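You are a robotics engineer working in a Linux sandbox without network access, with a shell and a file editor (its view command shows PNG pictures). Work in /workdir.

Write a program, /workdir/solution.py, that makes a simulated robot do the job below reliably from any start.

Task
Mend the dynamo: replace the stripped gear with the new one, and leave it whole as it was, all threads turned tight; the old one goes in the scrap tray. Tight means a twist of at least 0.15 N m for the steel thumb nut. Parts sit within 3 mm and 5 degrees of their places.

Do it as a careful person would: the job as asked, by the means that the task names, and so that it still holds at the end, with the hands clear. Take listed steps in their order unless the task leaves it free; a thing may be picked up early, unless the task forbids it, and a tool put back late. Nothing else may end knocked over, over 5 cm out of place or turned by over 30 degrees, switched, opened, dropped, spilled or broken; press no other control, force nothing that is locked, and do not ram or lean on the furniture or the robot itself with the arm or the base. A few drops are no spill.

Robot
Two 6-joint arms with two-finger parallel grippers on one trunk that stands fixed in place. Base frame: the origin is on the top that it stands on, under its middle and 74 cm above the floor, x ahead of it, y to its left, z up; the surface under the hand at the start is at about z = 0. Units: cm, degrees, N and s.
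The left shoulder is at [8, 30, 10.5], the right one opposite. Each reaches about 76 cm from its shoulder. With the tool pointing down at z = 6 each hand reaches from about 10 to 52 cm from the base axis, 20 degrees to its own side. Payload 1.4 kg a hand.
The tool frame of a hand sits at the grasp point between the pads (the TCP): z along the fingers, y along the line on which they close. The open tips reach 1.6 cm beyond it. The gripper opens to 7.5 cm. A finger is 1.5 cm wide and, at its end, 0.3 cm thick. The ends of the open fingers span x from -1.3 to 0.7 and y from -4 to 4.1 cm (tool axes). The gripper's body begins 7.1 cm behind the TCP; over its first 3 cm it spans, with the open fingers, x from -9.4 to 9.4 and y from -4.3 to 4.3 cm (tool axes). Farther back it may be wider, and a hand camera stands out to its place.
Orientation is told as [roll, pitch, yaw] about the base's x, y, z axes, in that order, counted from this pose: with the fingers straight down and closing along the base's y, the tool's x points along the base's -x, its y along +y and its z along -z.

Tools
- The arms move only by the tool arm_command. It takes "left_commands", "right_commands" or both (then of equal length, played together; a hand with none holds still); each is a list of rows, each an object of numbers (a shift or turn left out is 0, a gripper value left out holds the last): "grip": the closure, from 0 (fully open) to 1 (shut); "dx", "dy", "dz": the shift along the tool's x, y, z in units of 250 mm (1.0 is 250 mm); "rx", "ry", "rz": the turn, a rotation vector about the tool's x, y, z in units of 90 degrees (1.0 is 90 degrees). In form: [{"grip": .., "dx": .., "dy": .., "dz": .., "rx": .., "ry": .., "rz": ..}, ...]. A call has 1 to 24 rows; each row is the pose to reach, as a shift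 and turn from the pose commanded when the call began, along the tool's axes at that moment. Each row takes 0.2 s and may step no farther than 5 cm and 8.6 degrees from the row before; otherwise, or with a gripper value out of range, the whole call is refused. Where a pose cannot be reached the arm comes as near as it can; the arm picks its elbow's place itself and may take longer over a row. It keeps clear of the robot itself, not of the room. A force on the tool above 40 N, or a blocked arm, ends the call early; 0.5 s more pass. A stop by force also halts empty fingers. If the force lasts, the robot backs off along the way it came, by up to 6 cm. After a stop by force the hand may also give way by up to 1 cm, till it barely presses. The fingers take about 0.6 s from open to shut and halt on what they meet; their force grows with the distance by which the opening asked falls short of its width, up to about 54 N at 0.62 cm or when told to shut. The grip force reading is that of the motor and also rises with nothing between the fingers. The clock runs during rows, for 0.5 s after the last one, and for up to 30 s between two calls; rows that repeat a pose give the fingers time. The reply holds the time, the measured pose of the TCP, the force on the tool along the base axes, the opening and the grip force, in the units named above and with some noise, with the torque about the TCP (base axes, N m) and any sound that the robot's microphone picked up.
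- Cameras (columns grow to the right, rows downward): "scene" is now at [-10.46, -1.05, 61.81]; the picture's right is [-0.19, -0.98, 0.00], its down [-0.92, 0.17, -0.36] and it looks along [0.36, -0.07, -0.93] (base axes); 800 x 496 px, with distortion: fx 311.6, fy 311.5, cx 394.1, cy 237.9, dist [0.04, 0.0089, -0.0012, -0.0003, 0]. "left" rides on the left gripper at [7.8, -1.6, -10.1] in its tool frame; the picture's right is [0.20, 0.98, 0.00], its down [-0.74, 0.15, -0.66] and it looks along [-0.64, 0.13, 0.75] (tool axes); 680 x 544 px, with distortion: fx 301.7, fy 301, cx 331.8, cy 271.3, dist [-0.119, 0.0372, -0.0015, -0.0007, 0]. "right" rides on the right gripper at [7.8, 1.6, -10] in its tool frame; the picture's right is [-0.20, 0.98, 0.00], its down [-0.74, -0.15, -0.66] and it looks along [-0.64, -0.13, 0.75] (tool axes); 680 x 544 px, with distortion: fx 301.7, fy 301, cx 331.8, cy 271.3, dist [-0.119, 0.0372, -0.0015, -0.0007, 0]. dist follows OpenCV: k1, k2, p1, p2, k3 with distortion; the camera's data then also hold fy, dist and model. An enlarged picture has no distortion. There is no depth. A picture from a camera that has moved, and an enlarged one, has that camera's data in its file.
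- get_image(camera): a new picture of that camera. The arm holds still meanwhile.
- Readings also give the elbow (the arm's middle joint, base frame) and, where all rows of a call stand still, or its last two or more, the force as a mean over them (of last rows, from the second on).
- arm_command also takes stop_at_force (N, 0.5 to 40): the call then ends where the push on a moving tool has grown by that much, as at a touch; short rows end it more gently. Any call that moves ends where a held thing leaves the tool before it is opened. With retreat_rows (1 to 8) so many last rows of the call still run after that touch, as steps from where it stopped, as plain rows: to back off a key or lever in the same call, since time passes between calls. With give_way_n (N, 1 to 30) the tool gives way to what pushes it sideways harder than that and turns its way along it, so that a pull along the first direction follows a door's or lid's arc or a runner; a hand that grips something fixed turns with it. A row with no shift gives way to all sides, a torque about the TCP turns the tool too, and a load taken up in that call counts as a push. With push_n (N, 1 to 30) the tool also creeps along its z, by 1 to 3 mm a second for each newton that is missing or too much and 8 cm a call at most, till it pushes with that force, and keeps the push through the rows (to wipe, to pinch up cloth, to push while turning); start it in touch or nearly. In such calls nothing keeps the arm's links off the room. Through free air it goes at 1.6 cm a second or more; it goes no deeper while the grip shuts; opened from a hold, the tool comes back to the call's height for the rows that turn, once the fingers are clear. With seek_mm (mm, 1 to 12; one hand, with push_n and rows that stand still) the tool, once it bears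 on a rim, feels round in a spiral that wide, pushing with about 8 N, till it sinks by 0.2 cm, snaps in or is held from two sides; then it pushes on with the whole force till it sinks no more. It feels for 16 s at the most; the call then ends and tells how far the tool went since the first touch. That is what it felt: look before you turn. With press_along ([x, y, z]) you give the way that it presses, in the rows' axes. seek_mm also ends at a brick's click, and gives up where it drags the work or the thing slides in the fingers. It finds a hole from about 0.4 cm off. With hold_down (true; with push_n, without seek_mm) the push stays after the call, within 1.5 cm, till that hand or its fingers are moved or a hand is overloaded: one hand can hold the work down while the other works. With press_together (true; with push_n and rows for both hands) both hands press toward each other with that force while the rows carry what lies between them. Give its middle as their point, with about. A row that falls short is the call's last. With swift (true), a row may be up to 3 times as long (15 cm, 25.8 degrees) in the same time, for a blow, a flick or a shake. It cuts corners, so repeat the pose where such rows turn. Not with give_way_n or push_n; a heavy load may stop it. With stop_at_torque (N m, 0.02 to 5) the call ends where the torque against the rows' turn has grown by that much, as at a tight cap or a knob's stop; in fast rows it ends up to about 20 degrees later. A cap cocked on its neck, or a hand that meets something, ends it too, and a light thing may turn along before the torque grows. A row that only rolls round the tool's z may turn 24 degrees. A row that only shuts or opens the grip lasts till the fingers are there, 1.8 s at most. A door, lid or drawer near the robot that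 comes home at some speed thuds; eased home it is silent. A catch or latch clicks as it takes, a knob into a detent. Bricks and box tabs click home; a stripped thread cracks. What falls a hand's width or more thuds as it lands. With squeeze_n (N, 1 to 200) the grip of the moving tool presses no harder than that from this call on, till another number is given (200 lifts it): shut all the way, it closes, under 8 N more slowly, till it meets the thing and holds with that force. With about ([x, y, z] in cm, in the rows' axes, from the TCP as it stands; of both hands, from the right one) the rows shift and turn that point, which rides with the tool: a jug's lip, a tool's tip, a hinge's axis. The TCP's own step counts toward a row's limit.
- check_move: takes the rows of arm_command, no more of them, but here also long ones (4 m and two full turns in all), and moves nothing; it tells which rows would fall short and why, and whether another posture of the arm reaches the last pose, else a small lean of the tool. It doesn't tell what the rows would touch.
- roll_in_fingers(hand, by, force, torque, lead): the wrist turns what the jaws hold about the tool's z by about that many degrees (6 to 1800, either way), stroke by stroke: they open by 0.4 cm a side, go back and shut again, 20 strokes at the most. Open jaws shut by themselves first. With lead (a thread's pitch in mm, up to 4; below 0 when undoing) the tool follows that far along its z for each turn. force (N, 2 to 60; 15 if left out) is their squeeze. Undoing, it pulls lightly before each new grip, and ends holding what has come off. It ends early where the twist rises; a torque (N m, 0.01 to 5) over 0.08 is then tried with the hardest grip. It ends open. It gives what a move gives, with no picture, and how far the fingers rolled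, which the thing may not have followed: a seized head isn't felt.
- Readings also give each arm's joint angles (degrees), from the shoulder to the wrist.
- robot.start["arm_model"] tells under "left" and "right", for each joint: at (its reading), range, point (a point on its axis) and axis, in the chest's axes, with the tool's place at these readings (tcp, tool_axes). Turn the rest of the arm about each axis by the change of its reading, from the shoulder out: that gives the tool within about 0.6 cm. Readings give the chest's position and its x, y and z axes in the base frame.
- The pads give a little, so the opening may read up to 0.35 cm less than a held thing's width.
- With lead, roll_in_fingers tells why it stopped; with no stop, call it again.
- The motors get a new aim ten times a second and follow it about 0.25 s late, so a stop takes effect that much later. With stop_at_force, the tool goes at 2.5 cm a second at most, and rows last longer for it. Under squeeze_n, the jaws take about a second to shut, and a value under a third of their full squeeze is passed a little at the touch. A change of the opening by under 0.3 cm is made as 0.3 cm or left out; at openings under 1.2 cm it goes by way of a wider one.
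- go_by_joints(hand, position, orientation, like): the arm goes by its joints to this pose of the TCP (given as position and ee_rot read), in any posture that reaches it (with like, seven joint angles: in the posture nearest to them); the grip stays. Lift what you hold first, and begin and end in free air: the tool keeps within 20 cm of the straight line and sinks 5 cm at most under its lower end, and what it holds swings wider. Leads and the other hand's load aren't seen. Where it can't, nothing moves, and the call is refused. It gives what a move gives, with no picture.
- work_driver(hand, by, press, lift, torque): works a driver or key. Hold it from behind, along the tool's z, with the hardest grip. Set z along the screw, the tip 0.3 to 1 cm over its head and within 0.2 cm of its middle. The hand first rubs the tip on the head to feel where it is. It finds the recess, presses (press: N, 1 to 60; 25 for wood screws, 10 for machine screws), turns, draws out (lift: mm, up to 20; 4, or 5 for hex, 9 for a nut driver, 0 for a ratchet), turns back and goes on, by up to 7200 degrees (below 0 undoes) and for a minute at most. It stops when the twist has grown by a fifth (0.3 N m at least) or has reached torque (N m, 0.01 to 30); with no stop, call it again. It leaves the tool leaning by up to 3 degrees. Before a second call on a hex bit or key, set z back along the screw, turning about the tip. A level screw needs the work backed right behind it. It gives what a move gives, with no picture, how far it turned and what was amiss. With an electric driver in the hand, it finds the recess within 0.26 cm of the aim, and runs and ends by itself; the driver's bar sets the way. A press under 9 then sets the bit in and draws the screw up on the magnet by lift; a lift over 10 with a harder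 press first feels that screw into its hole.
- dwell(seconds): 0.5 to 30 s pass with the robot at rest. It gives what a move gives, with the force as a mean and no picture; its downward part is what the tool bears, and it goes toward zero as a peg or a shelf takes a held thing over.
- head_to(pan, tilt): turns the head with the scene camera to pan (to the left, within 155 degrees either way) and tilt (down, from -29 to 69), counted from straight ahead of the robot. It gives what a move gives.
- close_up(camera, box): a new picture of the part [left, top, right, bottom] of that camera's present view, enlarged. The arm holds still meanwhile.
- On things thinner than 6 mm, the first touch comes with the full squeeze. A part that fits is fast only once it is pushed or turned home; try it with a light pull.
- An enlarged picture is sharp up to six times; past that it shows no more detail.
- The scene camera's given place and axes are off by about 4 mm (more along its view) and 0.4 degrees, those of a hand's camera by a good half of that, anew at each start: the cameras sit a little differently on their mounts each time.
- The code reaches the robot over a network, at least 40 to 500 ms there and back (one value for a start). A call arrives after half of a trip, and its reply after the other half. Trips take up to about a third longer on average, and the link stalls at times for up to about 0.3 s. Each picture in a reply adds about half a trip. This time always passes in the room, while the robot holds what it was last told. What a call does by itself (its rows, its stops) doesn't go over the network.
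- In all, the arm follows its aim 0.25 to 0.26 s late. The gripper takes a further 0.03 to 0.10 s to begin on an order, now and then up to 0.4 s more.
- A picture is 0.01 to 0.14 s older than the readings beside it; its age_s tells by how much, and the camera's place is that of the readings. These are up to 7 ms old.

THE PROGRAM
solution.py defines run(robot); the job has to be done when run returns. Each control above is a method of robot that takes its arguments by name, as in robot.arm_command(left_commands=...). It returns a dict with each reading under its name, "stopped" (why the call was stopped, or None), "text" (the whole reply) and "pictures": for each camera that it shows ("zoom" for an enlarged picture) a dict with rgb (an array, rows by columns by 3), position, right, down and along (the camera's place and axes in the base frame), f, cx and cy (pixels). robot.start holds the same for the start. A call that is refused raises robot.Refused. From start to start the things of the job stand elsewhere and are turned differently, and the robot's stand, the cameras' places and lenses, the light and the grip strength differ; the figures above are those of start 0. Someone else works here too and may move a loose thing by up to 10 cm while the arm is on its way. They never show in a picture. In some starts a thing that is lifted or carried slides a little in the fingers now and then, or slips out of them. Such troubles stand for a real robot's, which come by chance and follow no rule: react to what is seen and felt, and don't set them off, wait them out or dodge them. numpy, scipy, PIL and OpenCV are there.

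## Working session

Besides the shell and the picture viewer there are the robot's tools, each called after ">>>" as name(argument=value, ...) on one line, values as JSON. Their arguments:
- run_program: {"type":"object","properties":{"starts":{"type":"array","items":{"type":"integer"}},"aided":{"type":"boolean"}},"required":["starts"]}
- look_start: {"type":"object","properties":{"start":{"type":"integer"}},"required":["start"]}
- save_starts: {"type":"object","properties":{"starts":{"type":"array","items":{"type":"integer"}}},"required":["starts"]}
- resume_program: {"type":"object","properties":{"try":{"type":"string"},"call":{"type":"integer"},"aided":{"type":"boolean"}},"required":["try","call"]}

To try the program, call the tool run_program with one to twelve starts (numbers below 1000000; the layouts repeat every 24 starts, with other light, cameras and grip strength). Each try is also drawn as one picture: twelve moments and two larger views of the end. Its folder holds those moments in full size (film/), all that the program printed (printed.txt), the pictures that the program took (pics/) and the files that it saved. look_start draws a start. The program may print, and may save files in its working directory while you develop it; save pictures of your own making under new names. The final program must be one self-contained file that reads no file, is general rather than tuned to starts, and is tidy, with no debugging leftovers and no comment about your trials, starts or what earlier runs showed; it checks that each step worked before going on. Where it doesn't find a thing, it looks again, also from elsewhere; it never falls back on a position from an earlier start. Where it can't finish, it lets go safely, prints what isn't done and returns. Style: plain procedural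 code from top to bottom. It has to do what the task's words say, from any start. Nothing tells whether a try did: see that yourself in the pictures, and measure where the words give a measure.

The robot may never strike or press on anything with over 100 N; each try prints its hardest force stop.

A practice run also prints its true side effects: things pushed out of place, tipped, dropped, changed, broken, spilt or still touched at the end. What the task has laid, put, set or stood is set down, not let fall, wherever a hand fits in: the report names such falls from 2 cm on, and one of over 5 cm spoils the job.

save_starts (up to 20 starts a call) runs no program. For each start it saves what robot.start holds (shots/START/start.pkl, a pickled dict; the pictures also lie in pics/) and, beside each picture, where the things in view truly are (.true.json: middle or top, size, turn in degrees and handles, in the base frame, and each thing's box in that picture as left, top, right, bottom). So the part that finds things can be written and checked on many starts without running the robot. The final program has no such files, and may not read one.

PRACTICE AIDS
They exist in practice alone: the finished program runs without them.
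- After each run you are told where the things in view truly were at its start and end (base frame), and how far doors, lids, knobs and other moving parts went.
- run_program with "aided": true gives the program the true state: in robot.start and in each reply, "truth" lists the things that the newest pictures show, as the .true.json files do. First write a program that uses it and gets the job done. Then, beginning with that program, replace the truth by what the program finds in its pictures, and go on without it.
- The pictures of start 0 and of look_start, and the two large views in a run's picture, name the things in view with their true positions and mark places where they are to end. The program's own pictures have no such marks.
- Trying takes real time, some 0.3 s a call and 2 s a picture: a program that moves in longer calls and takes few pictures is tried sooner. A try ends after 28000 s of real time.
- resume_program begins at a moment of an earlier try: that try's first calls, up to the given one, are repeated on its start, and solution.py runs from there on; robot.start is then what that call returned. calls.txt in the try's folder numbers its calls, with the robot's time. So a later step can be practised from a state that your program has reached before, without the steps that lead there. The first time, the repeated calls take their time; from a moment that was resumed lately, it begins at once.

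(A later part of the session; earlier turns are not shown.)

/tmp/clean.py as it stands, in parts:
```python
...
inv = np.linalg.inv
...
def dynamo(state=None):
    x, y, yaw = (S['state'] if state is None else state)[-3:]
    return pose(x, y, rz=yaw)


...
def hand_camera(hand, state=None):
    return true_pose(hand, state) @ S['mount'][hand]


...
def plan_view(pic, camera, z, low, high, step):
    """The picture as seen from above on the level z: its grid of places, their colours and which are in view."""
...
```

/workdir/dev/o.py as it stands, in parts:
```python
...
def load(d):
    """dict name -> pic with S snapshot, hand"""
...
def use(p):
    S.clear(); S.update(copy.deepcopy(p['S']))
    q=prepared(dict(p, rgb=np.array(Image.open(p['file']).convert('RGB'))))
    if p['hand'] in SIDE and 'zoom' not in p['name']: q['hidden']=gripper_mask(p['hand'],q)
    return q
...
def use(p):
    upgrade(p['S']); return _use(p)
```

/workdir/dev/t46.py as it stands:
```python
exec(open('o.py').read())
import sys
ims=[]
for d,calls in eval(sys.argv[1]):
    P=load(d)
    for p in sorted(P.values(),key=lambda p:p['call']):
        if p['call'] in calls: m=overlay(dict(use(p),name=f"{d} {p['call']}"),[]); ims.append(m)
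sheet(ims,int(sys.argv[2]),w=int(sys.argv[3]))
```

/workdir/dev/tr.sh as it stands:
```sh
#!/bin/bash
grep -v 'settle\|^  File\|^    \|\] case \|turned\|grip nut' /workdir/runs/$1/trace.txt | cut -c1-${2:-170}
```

>>> run_program(starts=[3,5,7,11,13,4,6,8], aided=true)

```text
start 3: the program ran to its end; ended at 1434 s after 806 calls; force stops 0; side effects: none; picture: runs/048_start3/film.png
truly, at the start (base frame, cm): dynamo case middle [17.7, 8.6, 3.6], turned -104.0 degrees; large gear middle [18.5, 12.0, 5.7], turned -104.0 degrees; new gear middle [21.0, 31.0, 1.3], turned 90.0 degrees; cover bar middle [17.7, 8.6, 6.2], turned -104.0 degrees; steel thumb nut middle [20.0, 18.4, 7.2], turned -104.0 degrees; steel thumb nut middle [15.3, -1.1, 7.2], turned -104.0 degrees; hand knob middle [18.5, 12.0, 7.8], turned -104.0 degrees; stripped gear middle [17.4, 7.1, 4.9], turned -95.0 degrees; scrap tray inside top [22.5, -14.9, 0.4], turned -89.0 degrees; spares tray middle [21.0, 31.0, 0.6], turned -90.0 degrees; scrap tray middle [22.5, -14.9, 1.2], turned -89.0 degrees; dynamo leaflet middle [40.3, 2.1, 13.3], turned -92.0 degrees; tape measure middle [65.0, -43.0, 3.3], turned -70.0 degrees; offcut bin middle [62.0, -58.0, 6.3], turned -90.0 degrees; orange t-shirt middle [28.9, 64.7, 3.1], its own corners (two of the hem, then the upper outer ends) [[32.1, 65.8, 0.9], [29.5, 66.5, 0.1], [23.1, 73.3, 0.1], [31.6, 54.7, 0.2]], the middle of its top edge [24.5, 63.0, 0.2], 21% lying open; magnifying glass middle [63.0, 66.0, 0.9], turned -65.0 degrees
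truly, at the end (base frame, cm): dynamo case middle [17.4, 9.0, 3.6], turned -105.0 degrees; large gear middle [18.3, 12.4, 5.7], turned -105.0 degrees; new gear middle [17.0, 7.5, 4.9], turned -61.0 degrees; cover bar middle [17.4, 9.0, 6.2], turned -105.0 degrees; steel thumb nut middle [20.0, 18.6, 7.2], turned -96.0 degrees; steel thumb nut middle [14.8, -0.7, 7.2], turned 65.0 degrees; hand knob middle [18.3, 12.4, 7.8], turned -104.0 degrees; stripped gear middle [22.1, -15.4, 1.3], turned -149.0 degrees; scrap tray inside top [22.5, -14.9, 0.4], turned -89.0 degrees; spares tray middle [21.0, 31.0, 0.6], turned -90.0 degrees; scrap tray middle [22.5, -14.9, 1.2], turned -89.0 degrees; dynamo leaflet middle [40.4, 2.1, 13.3], turned -92.0 degrees; orange t-shirt middle [28.9, 64.6, 3.0], its own corners (two of the hem, then the upper outer ends) [[32.1, 65.8, 0.9], [29.5, 66.5, 0.1], [23.1, 73.3, 0.1], [31.6, 54.7, 0.2]], the middle of its top edge [24.5, 63.0, 0.2], 21% lying open
the nut has slipped out of the left hand
the bar has slipped out of the left hand
the nut has slipped out of the left hand
ALL DONE

start 5: the program ran to its end; ended at 1617 s after 813 calls; force stops 0; side effects: none; picture: runs/048_start5/film.png
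truly, at the start (base frame, cm): dynamo case middle [18.4, 9.3, 3.6], turned -77.0 degrees; large gear middle [17.7, 12.7, 5.7], turned -77.0 degrees; new gear middle [21.0, 31.0, 1.3], turned 90.0 degrees; cover bar middle [18.4, 9.3, 6.2], turned -77.0 degrees; steel thumb nut middle [16.2, 19.1, 7.2], turned -77.0 degrees; steel thumb nut middle [20.7, -0.4, 7.2], turned -77.0 degrees; hand knob middle [17.7, 12.7, 7.8], turned -77.0 degrees; stripped gear middle [18.9, 7.9, 4.9], turned -68.0 degrees; scrap tray inside top [16.9, -11.8, 0.4], turned -3.0 degrees; spares tray middle [21.0, 31.0, 0.6], turned -90.0 degrees; dynamo leaflet middle [40.1, -1.9, 13.3], turned -89.0 degrees; tape measure middle [65.0, -43.0, 3.3], turned -70.0 degrees; scrap tray middle [16.9, -11.8, 1.2], turned -3.0 degrees; offcut bin middle [62.0, -58.0, 6.3], turned -90.0 degrees; orange t-shirt middle [28.9, 64.7, 3.1], its own corners (two of the hem, then the upper outer ends) [[32.1, 65.8, 0.9], [29.5, 66.5, 0.1], [23.1, 73.3, 0.1], [31.6, 54.7, 0.2]], the middle of its top edge [24.5, 63.0, 0.2], 21% lying open; magnifying glass middle [63.0, 66.0, 0.9], turned -65.0 degrees
truly, at the end (base frame, cm): dynamo case middle [18.5, 8.0, 3.6], turned -76.0 degrees; large gear middle [17.6, 11.4, 5.7], turned -76.0 degrees; new gear middle [18.8, 6.4, 4.9], turned -32.0 degrees; cover bar middle [18.4, 8.0, 6.2], turned -76.0 degrees; steel thumb nut middle [16.1, 17.7, 7.2], turned -96.0 degrees; steel thumb nut middle [20.9, -1.8, 7.2], turned 126.0 degrees; hand knob middle [17.6, 11.4, 7.8], turned -76.0 degrees; stripped gear middle [16.7, -12.2, 1.3], turned -129.0 degrees; scrap tray inside top [16.9, -11.8, 0.4], turned -3.0 degrees; spares tray middle [21.0, 31.0,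 0.6], turned -90.0 degrees; scrap tray middle [16.9, -11.8, 1.2], turned -3.0 degrees; dynamo leaflet middle [40.5, -2.0, 13.3], turned -90.0 degrees; orange t-shirt middle [28.9, 64.7, 3.1], its own corners (two of the hem, then the upper outer ends) [[32.1, 65.8, 0.9], [29.5, 66.5, 0.1], [23.1, 73.3, 0.1], [31.6, 54.7, 0.2]], the middle of its top edge [24.5, 63.0, 0.2], 21% lying open
the bar has slipped out of the left hand
the nut has slipped out of the left hand
the nut has slipped out of the right hand
ALL DONE

start 7: the program ran to its end; ended at 1211 s after 779 calls; force stops 0; side effects: none; picture: runs/048_start7/film.png
truly, at the start (base frame, cm): dynamo case middle [18.4, 7.0, 3.6], turned -83.0 degrees; large gear middle [18.0, 10.5, 5.7], turned -83.0 degrees; new gear middle [21.0, 31.0, 1.3], turned 90.0 degrees; cover bar middle [18.4, 7.0, 6.2], turned -83.0 degrees; steel thumb nut middle [17.2, 17.0, 7.2], turned -83.0 degrees; steel thumb nut middle [19.7, -2.9, 7.2], turned -83.0 degrees; hand knob middle [18.0, 10.5, 7.8], turned -83.0 degrees; stripped gear middle [18.8, 5.6, 4.9], turned -74.0 degrees; scrap tray inside top [21.2, -20.2, 0.4], turned -92.0 degrees; spares tray middle [21.0, 31.0, 0.6], turned -90.0 degrees; scrap tray middle [21.2, -20.2, 1.2], turned -92.0 degrees; orange t-shirt middle [28.9, 64.7, 3.1], its own corners (two of the hem, then the upper outer ends) [[32.1, 65.8, 0.9], [29.5, 66.5, 0.1], [23.1, 73.3, 0.1], [31.6, 54.7, 0.2]], the middle of its top edge [24.5, 63.0, 0.2], 21% lying open; tape measure middle [65.0, -43.0, 3.3], turned -70.0 degrees; dynamo leaflet middle [39.9, 6.9, 13.3], turned -87.0 degrees; magnifying glass middle [63.0, 66.0, 0.9], turned -65.0 degrees; offcut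 bin middle [62.0, -58.0, 6.3], turned -90.0 degrees
truly, at the end (base frame, cm): dynamo case middle [17.8, 7.4, 3.6], turned -80.0 degrees; large gear middle [17.2, 10.9, 5.7], turned -80.0 degrees; new gear middle [18.1, 5.9, 4.9], turned -143.0 degrees; cover bar middle [17.8, 7.4, 6.2], turned -80.0 degrees; steel thumb nut middle [16.0, 17.2, 7.2], turned -73.0 degrees; steel thumb nut middle [19.7, -2.4, 7.2], turned 87.0 degrees; hand knob middle [17.2, 10.9, 7.8], turned -80.0 degrees; stripped gear middle [20.9, -20.2, 1.3], turned 154.0 degrees; scrap tray inside top [21.2, -20.2, 0.4], turned -92.0 degrees; spares tray middle [21.0, 31.0, 0.6], turned -90.0 degrees; scrap tray middle [21.2, -20.2, 1.2], turned -92.0 degrees; dynamo leaflet middle [41.1, 7.1, 13.3], turned -89.0 degrees; orange t-shirt middle [28.9, 64.6, 3.0], its own corners (two of the hem, then the upper outer ends) [[32.1, 65.8, 0.9], [29.5, 66.5, 0.1], [23.1, 73.3, 0.1], [31.6, 54.7, 0.2]], the middle of its top edge [24.5, 63.0, 0.2], 21% lying open
the nut has slipped out of the left hand
the new gear has slipped out of the left hand
the nut has slipped out of the left hand
ALL DONE

start 11: the program ran to its end; ended at 1515 s after 814 calls; force stops 2, the hardest at 45 N; side effects: none; picture: runs/048_start11/film.png
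truly, at the start (base frame, cm): dynamo case middle [15.2, 6.7, 3.6], turned -93.0 degrees; large gear middle [15.4, 10.2, 5.7], turned -93.0 degrees; new gear middle [21.0, 31.0, 1.3], turned 90.0 degrees; cover bar middle [15.2, 6.7, 6.2], turned -93.0 degrees; steel thumb nut middle [15.7, 16.7, 7.2], turned -93.0 degrees; steel thumb nut middle [14.8, -3.3, 7.2], turned -93.0 degrees; hand knob middle [15.4, 10.2, 7.8], turned -93.0 degrees; stripped gear middle [15.3, 5.2, 4.9], turned -84.0 degrees; scrap tray inside top [21.0, -17.5, 0.4], turned -90.0 degrees; spares tray middle [21.0, 31.0, 0.6], turned -90.0 degrees; dynamo leaflet middle [38.5, 7.7, 13.3], turned -92.0 degrees; scrap tray middle [21.0, -17.5, 1.2], turned -90.0 degrees; tape measure middle [65.0, -43.0, 3.3], turned -70.0 degrees; offcut bin middle [62.0, -58.0, 6.3], turned -90.0 degrees; orange t-shirt middle [28.9, 64.7, 3.1], its own corners (two of the hem, then the upper outer ends) [[32.1, 65.8, 0.9], [29.5, 66.5, 0.1], [23.1, 73.3, 0.1], [31.6, 54.7, 0.2]], the middle of its top edge [24.5, 63.0, 0.2], 21% lying open
truly, at the end (base frame, cm): dynamo case middle [15.3, 7.3, 3.6], turned -93.0 degrees; large gear middle [15.5, 10.8, 5.7], turned -93.0 degrees; new gear middle [15.2, 5.8, 4.9], turned -49.0 degrees; cover bar middle [15.3, 7.4, 6.2], turned -93.0 degrees; steel thumb nut middle [15.9, 17.3, 7.2], turned -36.0 degrees; steel thumb nut middle [20.4, -6.6, 0.7], turned -58.0 degrees; hand knob middle [20.5, 53.6, 1.1], turned 113.0 degrees; stripped gear middle [20.6, -18.1, 1.3], turned -151.0 degrees; scrap tray inside top [21.0, -17.5, 0.4], turned -90.0 degrees; spares tray middle [21.0, 31.0, 0.6], turned -90.0 degrees; scrap tray middle [21.0, -17.5, 1.2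], turned -90.0 degrees; dynamo leaflet middle [40.9, 7.0, 13.3], turned -97.0 degrees; orange t-shirt middle [28.9, 64.7, 3.1], its own corners (two of the hem, then the upper outer ends) [[32.1, 65.8, 0.9], [29.5, 66.5, 0.1], [23.1, 73.3, 0.1], [31.6, 54.7, 0.2]], the middle of its top edge [24.5, 63.0, 0.2], 21% lying open
the knob has slipped out of the left hand
the bar has slipped out of the left hand
the nut has slipped out of the right hand
FAILED 9 screwing the right nut tight the nut could not be turned upright

start 13: the program ran to its end; ended at 1280 s after 631 calls; force stops 0; side effects: none; picture: runs/048_start13/film.png
truly, at the start (base frame, cm): dynamo case middle [21.1, 6.0, 3.6], turned -82.0 degrees; large gear middle [20.7, 9.5, 5.7], turned -82.0 degrees; new gear middle [21.0, 31.0, 1.3], turned 90.0 degrees; cover bar middle [21.1, 6.0, 6.2], turned -82.0 degrees; steel thumb nut middle [19.7, 15.9, 7.2], turned -82.0 degrees; steel thumb nut middle [22.5, -3.9, 7.2], turned -82.0 degrees; hand knob middle [20.7, 9.5, 7.8], turned -82.0 degrees; stripped gear middle [21.5, 4.5, 4.9], turned -73.0 degrees; scrap tray inside top [21.6, -16.1, 0.4], turned -72.0 degrees; spares tray middle [21.0, 31.0, 0.6], turned -90.0 degrees; dynamo leaflet middle [40.0, 7.0, 13.3], turned -90.0 degrees; scrap tray middle [21.6, -16.1, 1.2], turned -72.0 degrees; tape measure middle [65.0, -43.0, 3.3], turned -70.0 degrees; orange t-shirt middle [28.9, 64.7, 3.1], its own corners (two of the hem, then the upper outer ends) [[32.1, 65.8, 0.9], [29.5, 66.5, 0.1], [23.1, 73.3, 0.1], [31.6, 54.7, 0.2]], the middle of its top edge [24.5, 63.0, 0.2], 21% lying open; offcut bin middle [62.0, -58.0, 6.3], turned -90.0 degrees
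truly, at the end (base frame, cm): dynamo case middle [20.6, 6.5, 3.6], turned -81.0 degrees; large gear middle [20.1, 9.9, 5.7], turned -81.0 degrees; new gear middle [20.8, 4.9, 4.9], turned -36.0 degrees; cover bar middle [20.6, 6.4, 6.2], turned -81.0 degrees; steel thumb nut middle [19.1, 16.4, 7.2], turned -69.0 degrees; steel thumb nut middle [22.1, -3.4, 7.2], turned -51.0 degrees; hand knob middle [20.1, 9.9, 7.8], turned -81.0 degrees; stripped gear middle [21.5, -16.5, 1.3], turned -151.0 degrees; scrap tray inside top [21.6, -16.1, 0.4], turned -72.0 degrees; spares tray middle [21.0, 31.0, 0.6], turned -90.0 degrees; scrap tray middle [21.6, -16.1, 1.2], turned -72.0 degrees; dynamo leaflet middle [40.0, 7.0, 13.3], turned -90.0 degrees; orange t-shirt middle [28.9, 64.6, 3.0], its own corners (two of the hem, then the upper outer ends) [[32.1, 65.8, 0.9], [29.5, 66.5, 0.1], [23.1, 73.3, 0.1], [31.6, 54.7, 0.2]], the middle of its top edge [24.5, 63.0, 0.2], 21% lying open
the nut has slipped out of the right hand
the bar has slipped out of the left hand
ALL DONE

start 4: the program ran to its end; ended at 1330 s after 779 calls; force stops 0; side effects: none; picture: runs/048_start4/film.png
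truly, at the start (base frame, cm): dynamo case middle [18.5, 7.4, 3.6], turned -67.0 degrees; large gear middle [17.2, 10.6, 5.7], turned -67.0 degrees; new gear middle [21.0, 31.0, 1.3], turned 90.0 degrees; cover bar middle [18.5, 7.4, 6.2], turned -67.0 degrees; steel thumb nut middle [14.6, 16.6, 7.2], turned -67.0 degrees; steel thumb nut middle [22.4, -1.8, 7.2], turned -67.0 degrees; hand knob middle [17.2, 10.6, 7.8], turned -67.0 degrees; stripped gear middle [19.2, 6.0, 4.9], turned -58.0 degrees; scrap tray inside top [22.0, -17.1, 0.4], turned -95.0 degrees; spares tray middle [21.0, 31.0, 0.6], turned -90.0 degrees; dynamo leaflet middle [40.4, 9.6, 13.3], turned -91.0 degrees; scrap tray middle [22.0, -17.1, 1.2], turned -95.0 degrees; tape measure middle [65.0, -43.0, 3.3], turned -70.0 degrees; orange t-shirt middle [28.9, 64.7, 3.1], its own corners (two of the hem, then the upper outer ends) [[32.1, 65.8, 0.9], [29.5, 66.5, 0.1], [23.1, 73.3, 0.1], [31.6, 54.7, 0.2]], the middle of its top edge [24.5, 63.0, 0.2], 21% lying open; offcut bin middle [62.0, -58.0, 6.3], turned -90.0 degrees
truly, at the end (base frame, cm): dynamo case middle [18.0, 7.5, 3.6], turned -68.0 degrees; large gear middle [16.6, 10.8, 5.7], turned -67.0 degrees; new gear middle [18.5, 6.1, 4.9], turned -115.0 degrees; cover bar middle [18.0, 7.6, 6.2], turned -68.0 degrees; steel thumb nut middle [14.2, 16.8, 7.2], turned -27.0 degrees; steel thumb nut middle [21.7, -1.7, 7.2], turned 89.0 degrees; hand knob middle [16.6, 10.8, 7.8], turned -68.0 degrees; stripped gear middle [21.6, -17.8, 1.3], turned -152.0 degrees; scrap tray inside top [22.0, -17.1, 0.4], turned -95.0 degrees; spares tray middle [21.0, 31.0, 0.6], turned -90.0 degrees; scrap tray middle [22.0, -17.1, 1.2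], turned -95.0 degrees; dynamo leaflet middle [40.4, 9.6, 13.3], turned -91.0 degrees; orange t-shirt middle [28.9, 64.6, 3.0], its own corners (two of the hem, then the upper outer ends) [[32.1, 65.8, 0.9], [29.5, 66.5, 0.1], [23.1, 73.3, 0.1], [31.6, 54.7, 0.2]], the middle of its top edge [24.5, 63.0, 0.2], 21% lying open
the nut has slipped out of the left hand
the new gear has slipped out of the left hand
the knob has slipped out of the left hand
ALL DONE

start 6: the program ran to its end; ended at 505 s after 317 calls; force stops 0; side effects: none; picture: runs/048_start6/film.png
truly, at the start (base frame, cm): dynamo case middle [21.3, 10.0, 3.6], turned -83.0 degrees; large gear middle [20.9, 13.4, 5.7], turned -83.0 degrees; new gear middle [21.0, 31.0, 1.3], turned 90.0 degrees; cover bar middle [21.3, 10.0, 6.2], turned -83.0 degrees; steel thumb nut middle [20.1, 19.9, 7.2], turned -83.0 degrees; steel thumb nut middle [22.5, 0.0, 7.2], turned -83.0 degrees; hand knob middle [20.9, 13.4, 7.8], turned -83.0 degrees; stripped gear middle [21.6, 8.5, 4.9], turned -74.0 degrees; scrap tray inside top [20.8, -11.8, 0.4], turned 162.0 degrees; spares tray middle [21.0, 31.0, 0.6], turned -90.0 degrees; scrap tray middle [20.8, -11.8, 1.2], turned 162.0 degrees; dynamo leaflet middle [40.1, 0.8, 13.3], turned -90.0 degrees; tape measure middle [65.0, -43.0, 3.3], turned -70.0 degrees; offcut bin middle [62.0, -58.0, 6.3], turned -90.0 degrees; orange t-shirt middle [28.9, 64.7, 3.1], its own corners (two of the hem, then the upper outer ends) [[32.1, 65.8, 0.9], [29.5, 66.5, 0.1], [23.1, 73.3, 0.1], [31.6, 54.7, 0.2]], the middle of its top edge [24.5, 63.0, 0.2], 21% lying open; magnifying glass middle [63.0, 66.0, 0.9], turned -65.0 degrees
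truly, at the end (base frame, cm): dynamo case middle [19.9, 10.5, 3.6], turned -89.0 degrees; large gear middle [19.8, 13.9, 5.7], turned -89.0 degrees; new gear middle [21.0, 31.0, 1.3], turned 90.0 degrees; cover bar middle [19.8, 10.5, 6.2], turned -89.0 degrees; steel thumb nut middle [23.3, 19.4, 4.5], turned -88.0 degrees; steel thumb nut middle [22.3, 1.7, 4.5], turned 64.0 degrees; hand knob middle [20.8, 53.2, 1.1], turned 0.0 degrees; stripped gear middle [20.0, 8.9, 4.9], turned -80.0 degrees; scrap tray inside top [20.8, -11.8, 0.4], turned 162.0 degrees; spares tray middle [21.0, 31.0, 0.6], turned -90.0 degrees; scrap tray middle [20.8, -11.8, 1.2], turned 162.0 degrees; dynamo leaflet middle [40.1, 0.8, 13.3], turned -90.0 degrees; orange t-shirt middle [28.9, 64.7, 3.1], its own corners (two of the hem, then the upper outer ends) [[32.1, 65.8, 0.9], [29.5, 66.5, 0.1], [23.1, 73.3, 0.1], [31.6, 54.7, 0.2]], the middle of its top edge [24.5, 63.0, 0.2], 21% lying open
the nut has slipped out of the right hand
the nut has slipped out of the right hand
the nut has slipped out of the right hand
the nut has slipped out of the right hand
the nut has slipped out of the right hand
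FAILED 3 taking the right nut off the nut could not be put away

start 8: the program ran to its end; ended at 1377 s after 806 calls; force stops 0; side effects: none; picture: runs/048_start8/film.png
truly, at the start (base frame, cm): dynamo case middle [16.3, 10.3, 3.6], turned -98.0 degrees; large gear middle [16.8, 13.8, 5.7], turned -98.0 degrees; new gear middle [21.0, 31.0, 1.3], turned 90.0 degrees; cover bar middle [16.3, 10.3, 6.2], turned -98.0 degrees; steel thumb nut middle [17.7, 20.2, 7.2], turned -98.0 degrees; steel thumb nut middle [14.9, 0.4, 7.2], turned -98.0 degrees; hand knob middle [16.8, 13.8, 7.8], turned -98.0 degrees; stripped gear middle [16.2, 8.8, 4.9], turned -89.0 degrees; scrap tray inside top [21.0, -17.5, 0.4], turned -90.0 degrees; spares tray middle [21.0, 31.0, 0.6], turned -90.0 degrees; scrap tray middle [21.0, -17.5, 1.2], turned -90.0 degrees; orange t-shirt middle [28.9, 64.7, 3.1], its own corners (two of the hem, then the upper outer ends) [[32.1, 65.8, 0.9], [29.5, 66.5, 0.1], [23.1, 73.3, 0.1], [31.6, 54.7, 0.2]], the middle of its top edge [24.5, 63.0, 0.2], 21% lying open; tape measure middle [65.0, -43.0, 3.3], turned -70.0 degrees; dynamo leaflet middle [39.7, 2.7, 13.3], turned -85.0 degrees; magnifying glass middle [63.0, 66.0, 0.9], turned -65.0 degrees; offcut bin middle [62.0, -58.0, 6.3], turned -90.0 degrees
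truly, at the end (base frame, cm): dynamo case middle [15.4, 10.6, 3.6], turned -98.0 degrees; large gear middle [15.9, 14.1, 5.7], turned -98.0 degrees; new gear middle [15.2, 9.1, 4.9], turned -54.0 degrees; cover bar middle [15.4, 10.6, 6.2], turned -98.0 degrees; steel thumb nut middle [16.9, 20.5, 7.2], turned 177.0 degrees; steel thumb nut middle [14.0, 0.7, 7.2], turned 66.0 degrees; hand knob middle [15.9, 14.1, 7.8], turned 22.0 degrees; stripped gear middle [20.5, -18.2, 1.3], turned -152.0 degrees; scrap tray inside top [21.0, -17.5, 0.4], turned -90.0 degrees; spares tray middle [21.0, 31.0, 0.6], turned -90.0 degrees; scrap tray middle [21.0, -17.5, 1.2], turned -90.0 degrees; dynamo leaflet middle [40.9, 2.5, 13.3], turned -87.0 degrees; orange t-shirt middle [28.9, 64.6, 3.0], its own corners (two of the hem, then the upper outer ends) [[32.1, 65.8, 0.9], [29.5, 66.5, 0.1], [23.1, 73.3, 0.1], [31.6, 54.7, 0.2]], the middle of its top edge [24.5, 63.0, 0.2], 21% lying open
the knob has slipped out of the left hand
the nut has slipped out of the left hand
the knob has slipped out of the left hand
ALL DONE
```

```bash
cd /workdir/dev; sed -n '/===== 3/,$p' ../runs/048_start6/trace.txt | grep -v "settle\|^  File\|^    " | cut -c1-200 | tail -75
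```

```text
[107 183s w346] ===== 3 taking the right nut off
[122 202s w377]   grip nut 2.4 57.0
[123 208s w390] turned 6.52 at [9.92 0.01 8.57] [  -0.2   -0.1 -100. ] F [2.0, 5.1, 3.6] T [-0.2, 0.11, -0.04] w 2.4 57.2  
[128 215s w400]   grip nut 2.44 21.3
[129 220s w414] turned 6.58 at [9.92 0.07 8.65] [  0.3   0.6 -99.5] F [2.8, 5.6, 4.0] T [-0.2, 0.11, -0.07] w 2.44 21.5  
[133 227s w425]   grip nut 2.44 21.5
[134 233s w437] turned 6.65 at [9.89 0.04 8.63] [   0.3    0.6 -100.2] F [1.3, 3.3, 2.2] T [0.14, 0.02, -0.04] w 2.44 21.4  
[139 241s w446]   grip nut 2.46 20.8
[140 246s w454] turned 6.71 at [9.93 0.15 8.76] [  0.    0.8 -99.7] F [2.5, 6.1, 2.4] T [-0.2, 0.04, -0.11] w 2.46 21.0  
[145 254s w462]   grip nut 2.44 21.2
[146 259s w471] turned 6.78 at [9.96 0.2  8.83] [   0.4    0.6 -100. ] F [2.1, 3.3, 4.0] T [0.08, 0.07, -0.07] w 2.44 21.7  
[150 266s w478]   grip nut 2.44 21.8
[151 271s w486] turned 6.84 at [ 9.88 -0.01  8.97] [  0.1   0.4 -99.7] F [1.6, 5.1, 3.1] T [0.03, 0.06, -0.11] w 2.44 21.9  
[156 279s w492]   grip nut 2.44 21.6
[157 284s w500] turned 6.91 at [9.93 0.1  9.01] [   0.2    0.4 -100. ] F [2.3, 5.9, 5.7] T [-0.1, 0.1, -0.09] w 2.44 20.8  
[161 291s w508]   grip nut 2.44 22.3
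[162 296s w516] turned 6.97 at [9.99 0.14 9.03] [  -0.2    0.4 -100. ] F [0.6, 3.8, 2.9] T [0.14, -0.03, -0.07] w 2.44 22.7  
[166 303s w525]   grip nut 2.44 21.4
[167 308s w533] turned 7.04 at [9.93 0.07 8.98] [  0.3  -0.2 -99.4] F [0.1, 2.0, 2.4] T [0.08, 0.06, -0.09] w 2.44 20.5  
[172 316s w539]   grip nut 2.44 22.2
[173 321s w547] turned 7.10 at [9.91 0.17 9.13] [  0.1   0.6 -99.5] F [2.9, 5.9, 1.6] T [-0.08, -0.02, -0.08] w 2.44 22.8  
[176 323s w551] raised 74 [10.   -0.14 -0.17]
[176 323s w551] pulled 0.6 gap 0.64 [1.7, 2.6, -0.7]
[178 324s w553] raised 84 [ 9.98 -0.27 -0.38]
[178 324s w553] pulled 1.2 gap 1.44 [1.0, 2.0, -0.8]
[184 329s w558] INJECTED right nut [23.5  0.4 10.2] 0 ([24.1, 1.5, 4.5], 0)
[190 333s w562] on axis nut 0.09 [ 0.    0.   -0.11  0.    0.02 -0.  ]
[193 335s w566] on axis nut 0.12 [-0.    0.01 -0.03 -0.   -0.    0.  ]
[196 338s w569] on axis nut 0.07 [ 0.01  0.   -0.23  0.03  0.04 -0.01]
[207 351s w587] inspect nut 0.07 [24.17  1.68  4.58] 0 ([24.1, 1.5, 4.5], 0)
[211 360s w595] case right 8 surprise 0.4 [ 0.03  0.03  0.04 -0.06 -0.04  0.04]
[214 363s w599] case right 53 surprise 2.0 [ 0.08  0.03  0.15 -0.24  0.19 -0.41]
[217 367s w603] case right 36 surprise 1.1 [-0.05  0.08  0.09 -0.16  0.05 -0.18]
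[218 367s w607] inspect nut -0.13 [ 31.62 -10.86   3.44] 0 ([24.1, 1.5, 4.5], 0)
[229 383s w628] inspect nut 0.18 [18.04  2.62  3.  ] 180 ([24.1, 1.5, 4.5], 0)
[234 391s w635]   closer [0. 0. 0.] [ 18.    2.6   4.2   0.    0.  158.2]
[236 394s w638]   lower 1.31 [-0.2, -2.0, 1.3] False
[237 397s w644]   took 1.16 [ -0.    0.1   2.5  -0.2   0.2 158. ]
[239 398s w649] raised 109 [ 6.88 -0.34  0.32]
[240 399s w651] ODD right [17.8  2.8 10.4] stopped in row 3 (right hand): the held thing left the tool; the commanded pose is now the measured one [] w 0.0 F [0.1, -2.9, -3.3]
[245 403s w655] case right 0 surprise 1.7 [-0.02  0.11  0.02 -0.23 -0.21 -0.14]
[248 407s w660] case right 83 surprise 5.9 [ 0.19  0.01  0.02  0.11 -0.27  1.68]
[251 410s w664] case right 83 surprise 5.7 [ 0.2   0.02  0.08  0.76 -1.59  0.59]
[252 410s w669] inspect nut 0.17 [17.56  2.69  3.  ] 180 ([23.6, 1.5, 4.5], 0)
[258 423s w682]   closer [-0.56  0.4   0.  ] [ 17.6   2.7   4.2   0.    0.  158.2]
[260 427s w688]   lower 1.3 [-1.5, -6.1, -1.0] False
[261 430s w695]   took 1.16 [ -0.1  -0.    2.5  -0.   -0.4 158.5]
[263 431s w701] raised 112 [ 6.08 -0.82  0.27]
[264 433s w704] ODD right [16.9  3.2 10.6] stopped in row 3 (right hand): the held thing left the tool; the commanded pose is now the measured one [] w 0.0 F [0.6, 0.4, -0.8]
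[269 437s w709] case right 0 surprise 1.6 [-0.08  0.27  0.07 -0.36 -0.13 -0.54]
[272 440s w713] case right 0 surprise 1.2 [ 0.2  -0.02 -0.    0.03  0.28  0.2 ]
[275 444s w717] case right 0 surprise 1.6 [-0.04 -0.28 -0.06  0.31 -0.16 -0.32]
[276 444s w723] inspect nut 0.18 [16.82  3.    3.15] 180 ([23.0, 1.6, 4.5], 0)
[282 458s w731]   closer [-0.32  0.32  0.  ] [ 16.8   3.    4.3   0.    0.  158.2]
[284 461s w734]   lower 1.16 [-0.7, -1.5, -0.5] False
[285 463s w737]   took 1.16 [ -0.2  -0.    2.3  -0.1  -0.4 158. ]
[287 465s w741] raised 0 [ 6.11 -0.07 -0.11]
[288 466s w743] ODD right [16.7  3.4 10.2] stopped in row 2 (right hand): the held thing left the tool; the commanded pose is now the measured one [] w 0.0 F [-0.6, -1.3, 0.4]
[293 470s w746] case right 0 surprise 1.3 [-0.15  0.26  0.06 -0.37 -0.26 -0.65]
[296 474s w750] case right 0 surprise 1.2 [ 0.26 -0.05  0.02  0.11  0.43  0.06]
[299 477s w754] case right 0 surprise 1.8 [-0.01 -0.42 -0.04  0.33 -0.08 -0.48]
[300 477s w760] inspect nut 0.18 [16.34  3.28  3.15] 180 ([22.5, 1.6, 4.5], 0)
[306 491s w769]   closer [-0.16  0.24  0.  ] [ 16.3   3.3   4.3   0.    0.  158.2]
[308 494s w773]   lower 1.17 [-1.4, -2.4, 1.0] False
[309 497s w780]   took 1.16 [ -0.   -0.1   2.4   0.3  -1.  158.2]
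[311 500s w785] ODD right [16.1  3.7 10.3] stopped in row 2 (right hand): the held thing left the tool; the commanded pose is now the measured one [] w 0.0 F [0.3, 0.4, 0.1]
[313 501s w786] Traceback (most recent call last):
<run_path>.Trouble: the nut could not be put away

[313 501s w786] FAILED 3 taking the right nut off the nut could not be put away
```

```bash
cd /workdir/dev; ./tr.sh 048_start11 190 | sed -n '/INJECTED right nut/,$p' | head -50; grep ODD ../runs/048_start11/trace.txt | cut -c1-260
```

```text
[654 1220s w1549] INJECTED right nut [15.5 -2.4 10.5] 0 ([18.5, -1.9, 6.6], 0)
[659 1225s w1554] on axis nut 0.08 [-0.01 -0.01  0.66  0.03 -0.02 -0.  ]
[662 1228s w1558] on axis nut 0.07 [-0.01  0.02 -0.27 -0.03 -0.06  0.03]
[665 1232s w1563] on axis nut 0.05 [-0.    0.    0.72  0.   -0.01  0.  ]
[676 1249s w1583] inspect nut -0.01 [16.93 -2.79  7.45] 90 ([20.4, -6.6, 0.7], 180)
[687 1274s w1609] inspect nut 0.42 [20.49 -6.44  0.27] 180 ([20.4, -6.6, 0.7], 180)
[692 1286s w1620]   closer [ 0.08 -0.08  0.  ] [20.5 -6.4  1.4  0.   0.  58.4]
[694 1290s w1627]   lower 4.01 [-1.2, -3.0, 1.2] False
[695 1293s w1631]   missed
[706 1310s w1654] inspect nut 0.42 [20.49 -6.44  0.27] 180 ([20.4, -6.6, 0.7], 180)
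[711 1323s w1664]   closer [0.08 0.16 0.  ] [20.5 -6.4  1.4  0.   0.  58.4]
[713 1327s w1672]   lower 4.04 [-0.9, -2.7, 1.5] False
[714 1329s w1676]   missed
[725 1346s w1700] inspect nut 0.43 [20.49 -6.52  0.27] 180 ([20.4, -6.6, 0.7], 180)
[730 1358s w1710]   closer [-0.08  0.32  0.  ] [20.5 -6.5  1.4  0.   0.  58.3]
[732 1362s w1716]   lower 4.08 [1.5, 2.6, 0.6] False
[733 1365s w1718]   missed
[744 1381s w1740] inspect nut 0.43 [20.44 -6.52  0.27] 180 ([20.4, -6.6, 0.7], 180)
[748 1394s w1749] ODD right [20.4 -6.5  5.5] stopped in row 3 (right hand): the force on the tool passed its limit at 40 N (the readings are from after the stop); the commanded pose is now t
[749 1394s w1751]   closer [0.   0.24 0.  ] [20.4 -6.5  1.4  0.   0.  58.4]
[751 1398s w1755]   lower 4.03 [-1.2, -1.7, -0.2] False
[752 1400s w1758]   missed
[763 1417s w1781] inspect nut 0.43 [20.48 -6.52  0.4 ] 180 ([20.4, -6.6, 0.7], 180)
[768 1429s w1791]   closer [-0.16  0.24  0.  ] [20.5 -6.5  1.6  0.   0.  58.4]
[770 1433s w1799]   lower 3.92 [-1.0, -3.1, 1.9] False
[771 1436s w1802]   missed
[782 1452s w1826] inspect nut 0.43 [20.4  -6.52  0.15] 180 ([20.4, -6.6, 0.7], 180)
[787 1465s w1835]   closer [0.08 0.32 0.  ] [20.4 -6.5  1.3  0.   0.  58.5]
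[788 1467s w1839] ODD right [20.1 -6.7  5.4] stopped in row 4 (right hand): the force on the tool passed its limit at 45 N (the readings are from after the stop); the commanded pose is now t
[789 1469s w1842]   lower 4.1 [1.7, -0.4, 5.4] False
[790 1472s w1845]   missed
[801 1488s w1868] inspect nut 0.43 [20.4  -6.52  0.28] 180 ([20.4, -6.6, 0.7], 180)
[806 1501s w1876]   closer [0.   0.24 0.  ] [20.4 -6.5  1.5  0.   0.  58.5]
[808 1505s w1882]   lower 4.04 [4.5, 3.6, 2.2] False
[809 1508s w1884]   missed
[810 1509s w1885] Traceback (most recent call last):

[22 39s w52] ODD left [15.5 10.5 10.9]  ['heard: pop'] w 4.44 F [-0.4, 0.1, -0.8]
[186 330s w418] ODD left [25.1 41.5  4.3]  ['the left wrist leant on something, up to 4 N'] w 6.47 F [-4.4, 1.6, 3.0]
[187 332s w420] ODD left [25.3 41.5  3. ]  ['the left wrist leant on something, up to 7 N'] w 6.47 F [-1.0, 0.4, 2.4]
[748 1394s w1749] ODD right [20.4 -6.5  5.5] stopped in row 3 (right hand): the force on the tool passed its limit at 40 N (the readings are from after the stop); the commanded pose is now the measured one [] w 4.23 F [-1.2, -2.3, 0.3]
[788 1467s w1839] ODD right [20.1 -6.7  5.4] stopped in row 4 (right hand): the force on the tool passed its limit at 45 N (the readings are from after the stop); the commanded pose is now the measured one [] w 4.23 F [1.0, -1.5, 12.5]
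```

```bash
cd /workdir/dev; python3 t46.py "[('048_start6',(201,204,207,223,226,229))]" 3 420
```

```text
(no output)
```

View /tmp/a.png

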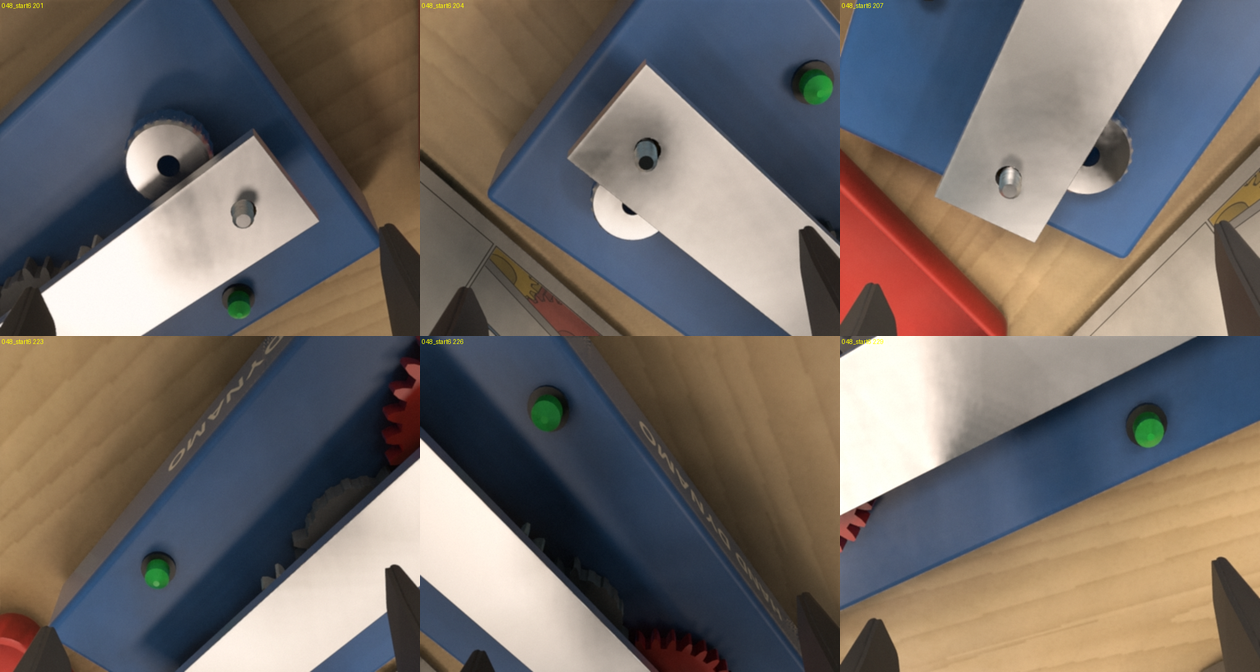

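```bash
cd /workdir/dev; mkdir -p old/v048; cp p*.py old/v048/; python3 - <<'E'
exec(open('o.py').read())
P={p['call']:p for p in load('048_start6').values()}
for c in (223,226,229):
    pic=use(P[c]); cam=inv(dynamo())@hand_camera('right')
    g,col,seen=plan_view(pic,cam,3.9,(4,-6),(10,-2),0.05)
    dark=(col[...,2]<1.25*col[...,0])&(col.mean(-1)<75)&seen|(col[...,1]>1.4*col[...,2])&seen
    print(c,g[dark].mean(0),g[dark].min(0),g[dark].max(0))
E
grep -n "tried\|room_below\|POSTS\|best_grasp" p*.py
```

```text
223 [ 6.989 -4.039  3.9  ] [ 4.  -6.   3.9] [ 7.8 -3.4  3.9]
226 [ 6.604 -4.708  3.9  ] [ 4.  -6.   3.9] [ 7.95 -3.1   3.9 ]
229 [ 7.222 -5.17   3.9  ] [ 4.  -6.   3.9] [ 9.95 -2.45  3.9 ]
p4_handle.py:9:POSTS = [(SHAFT, 3.3, 4.6), (SHAFT, 1.0, 7.5), (PIN, 2.2, 4.6), (PIN, 0.9, 5.8), (LAST_GEAR, 1.3, 4.6),
p4_handle.py:150:def best_grasp(hand, name, grasps):
p4_handle.py:157:def room_below(grasp):
p4_handle.py:163:    posts = [(dynamo() @ pose(u), radius, top) for u, radius, top in POSTS]
p4_handle.py:170:def bar_grasps(bar, tried):
p4_handle.py:171:    """The hand's poses on the bar, as deep as there is room; first those that are free, untried and near its middle."""
p4_handle.py:176:            depth = min(room_below(grasp) + 0.15, -PARTS['bar']['tips'])
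p4_handle.py:177:            repeats = sum(np.linalg.norm((grasp - T)[:2, 3]) < 2 for T in tried)
p4_handle.py:183:def grasp_pose(hand, name, thing, tried=()):
p4_handle.py:184:    """The hand's pose on an upright part, other than those that have been tried."""
p4_handle.py:186:        return best_grasp(hand, name, bar_grasps(thing, tried))
p4_handle.py:187:    yaws = np.roll(grasp_yaws(hand, name, thing), -len(tried))
p4_handle.py:188:    return best_grasp(hand, name, [along_axis(thing, PARTS[name]['tips'] + TIP, yaw) for yaw in yaws])
p4_handle.py:236:    tried, fits = [near], [inspect(hand, name, near)]
p4_handle.py:242:                 if all(np.linalg.norm((T - U)[:2, 3]) > 3 for U in tried) and could_lie(name, T[:3, 3] + [0, 0, 1])]
p4_handle.py:244:            tried.append(max(found, key=lambda patch: patch[0])[1])
p4_handle.py:245:            fits.append(inspect(hand, name, tried[-1]))
p4_handle.py:293:    return best_grasp(hand, name, grasps)
p4_handle.py:360:    tried = []
p4_handle.py:366:        grasp = grasp_pose(hand, name, near, tried)
p4_handle.py:367:        tried.append(grasp)
```

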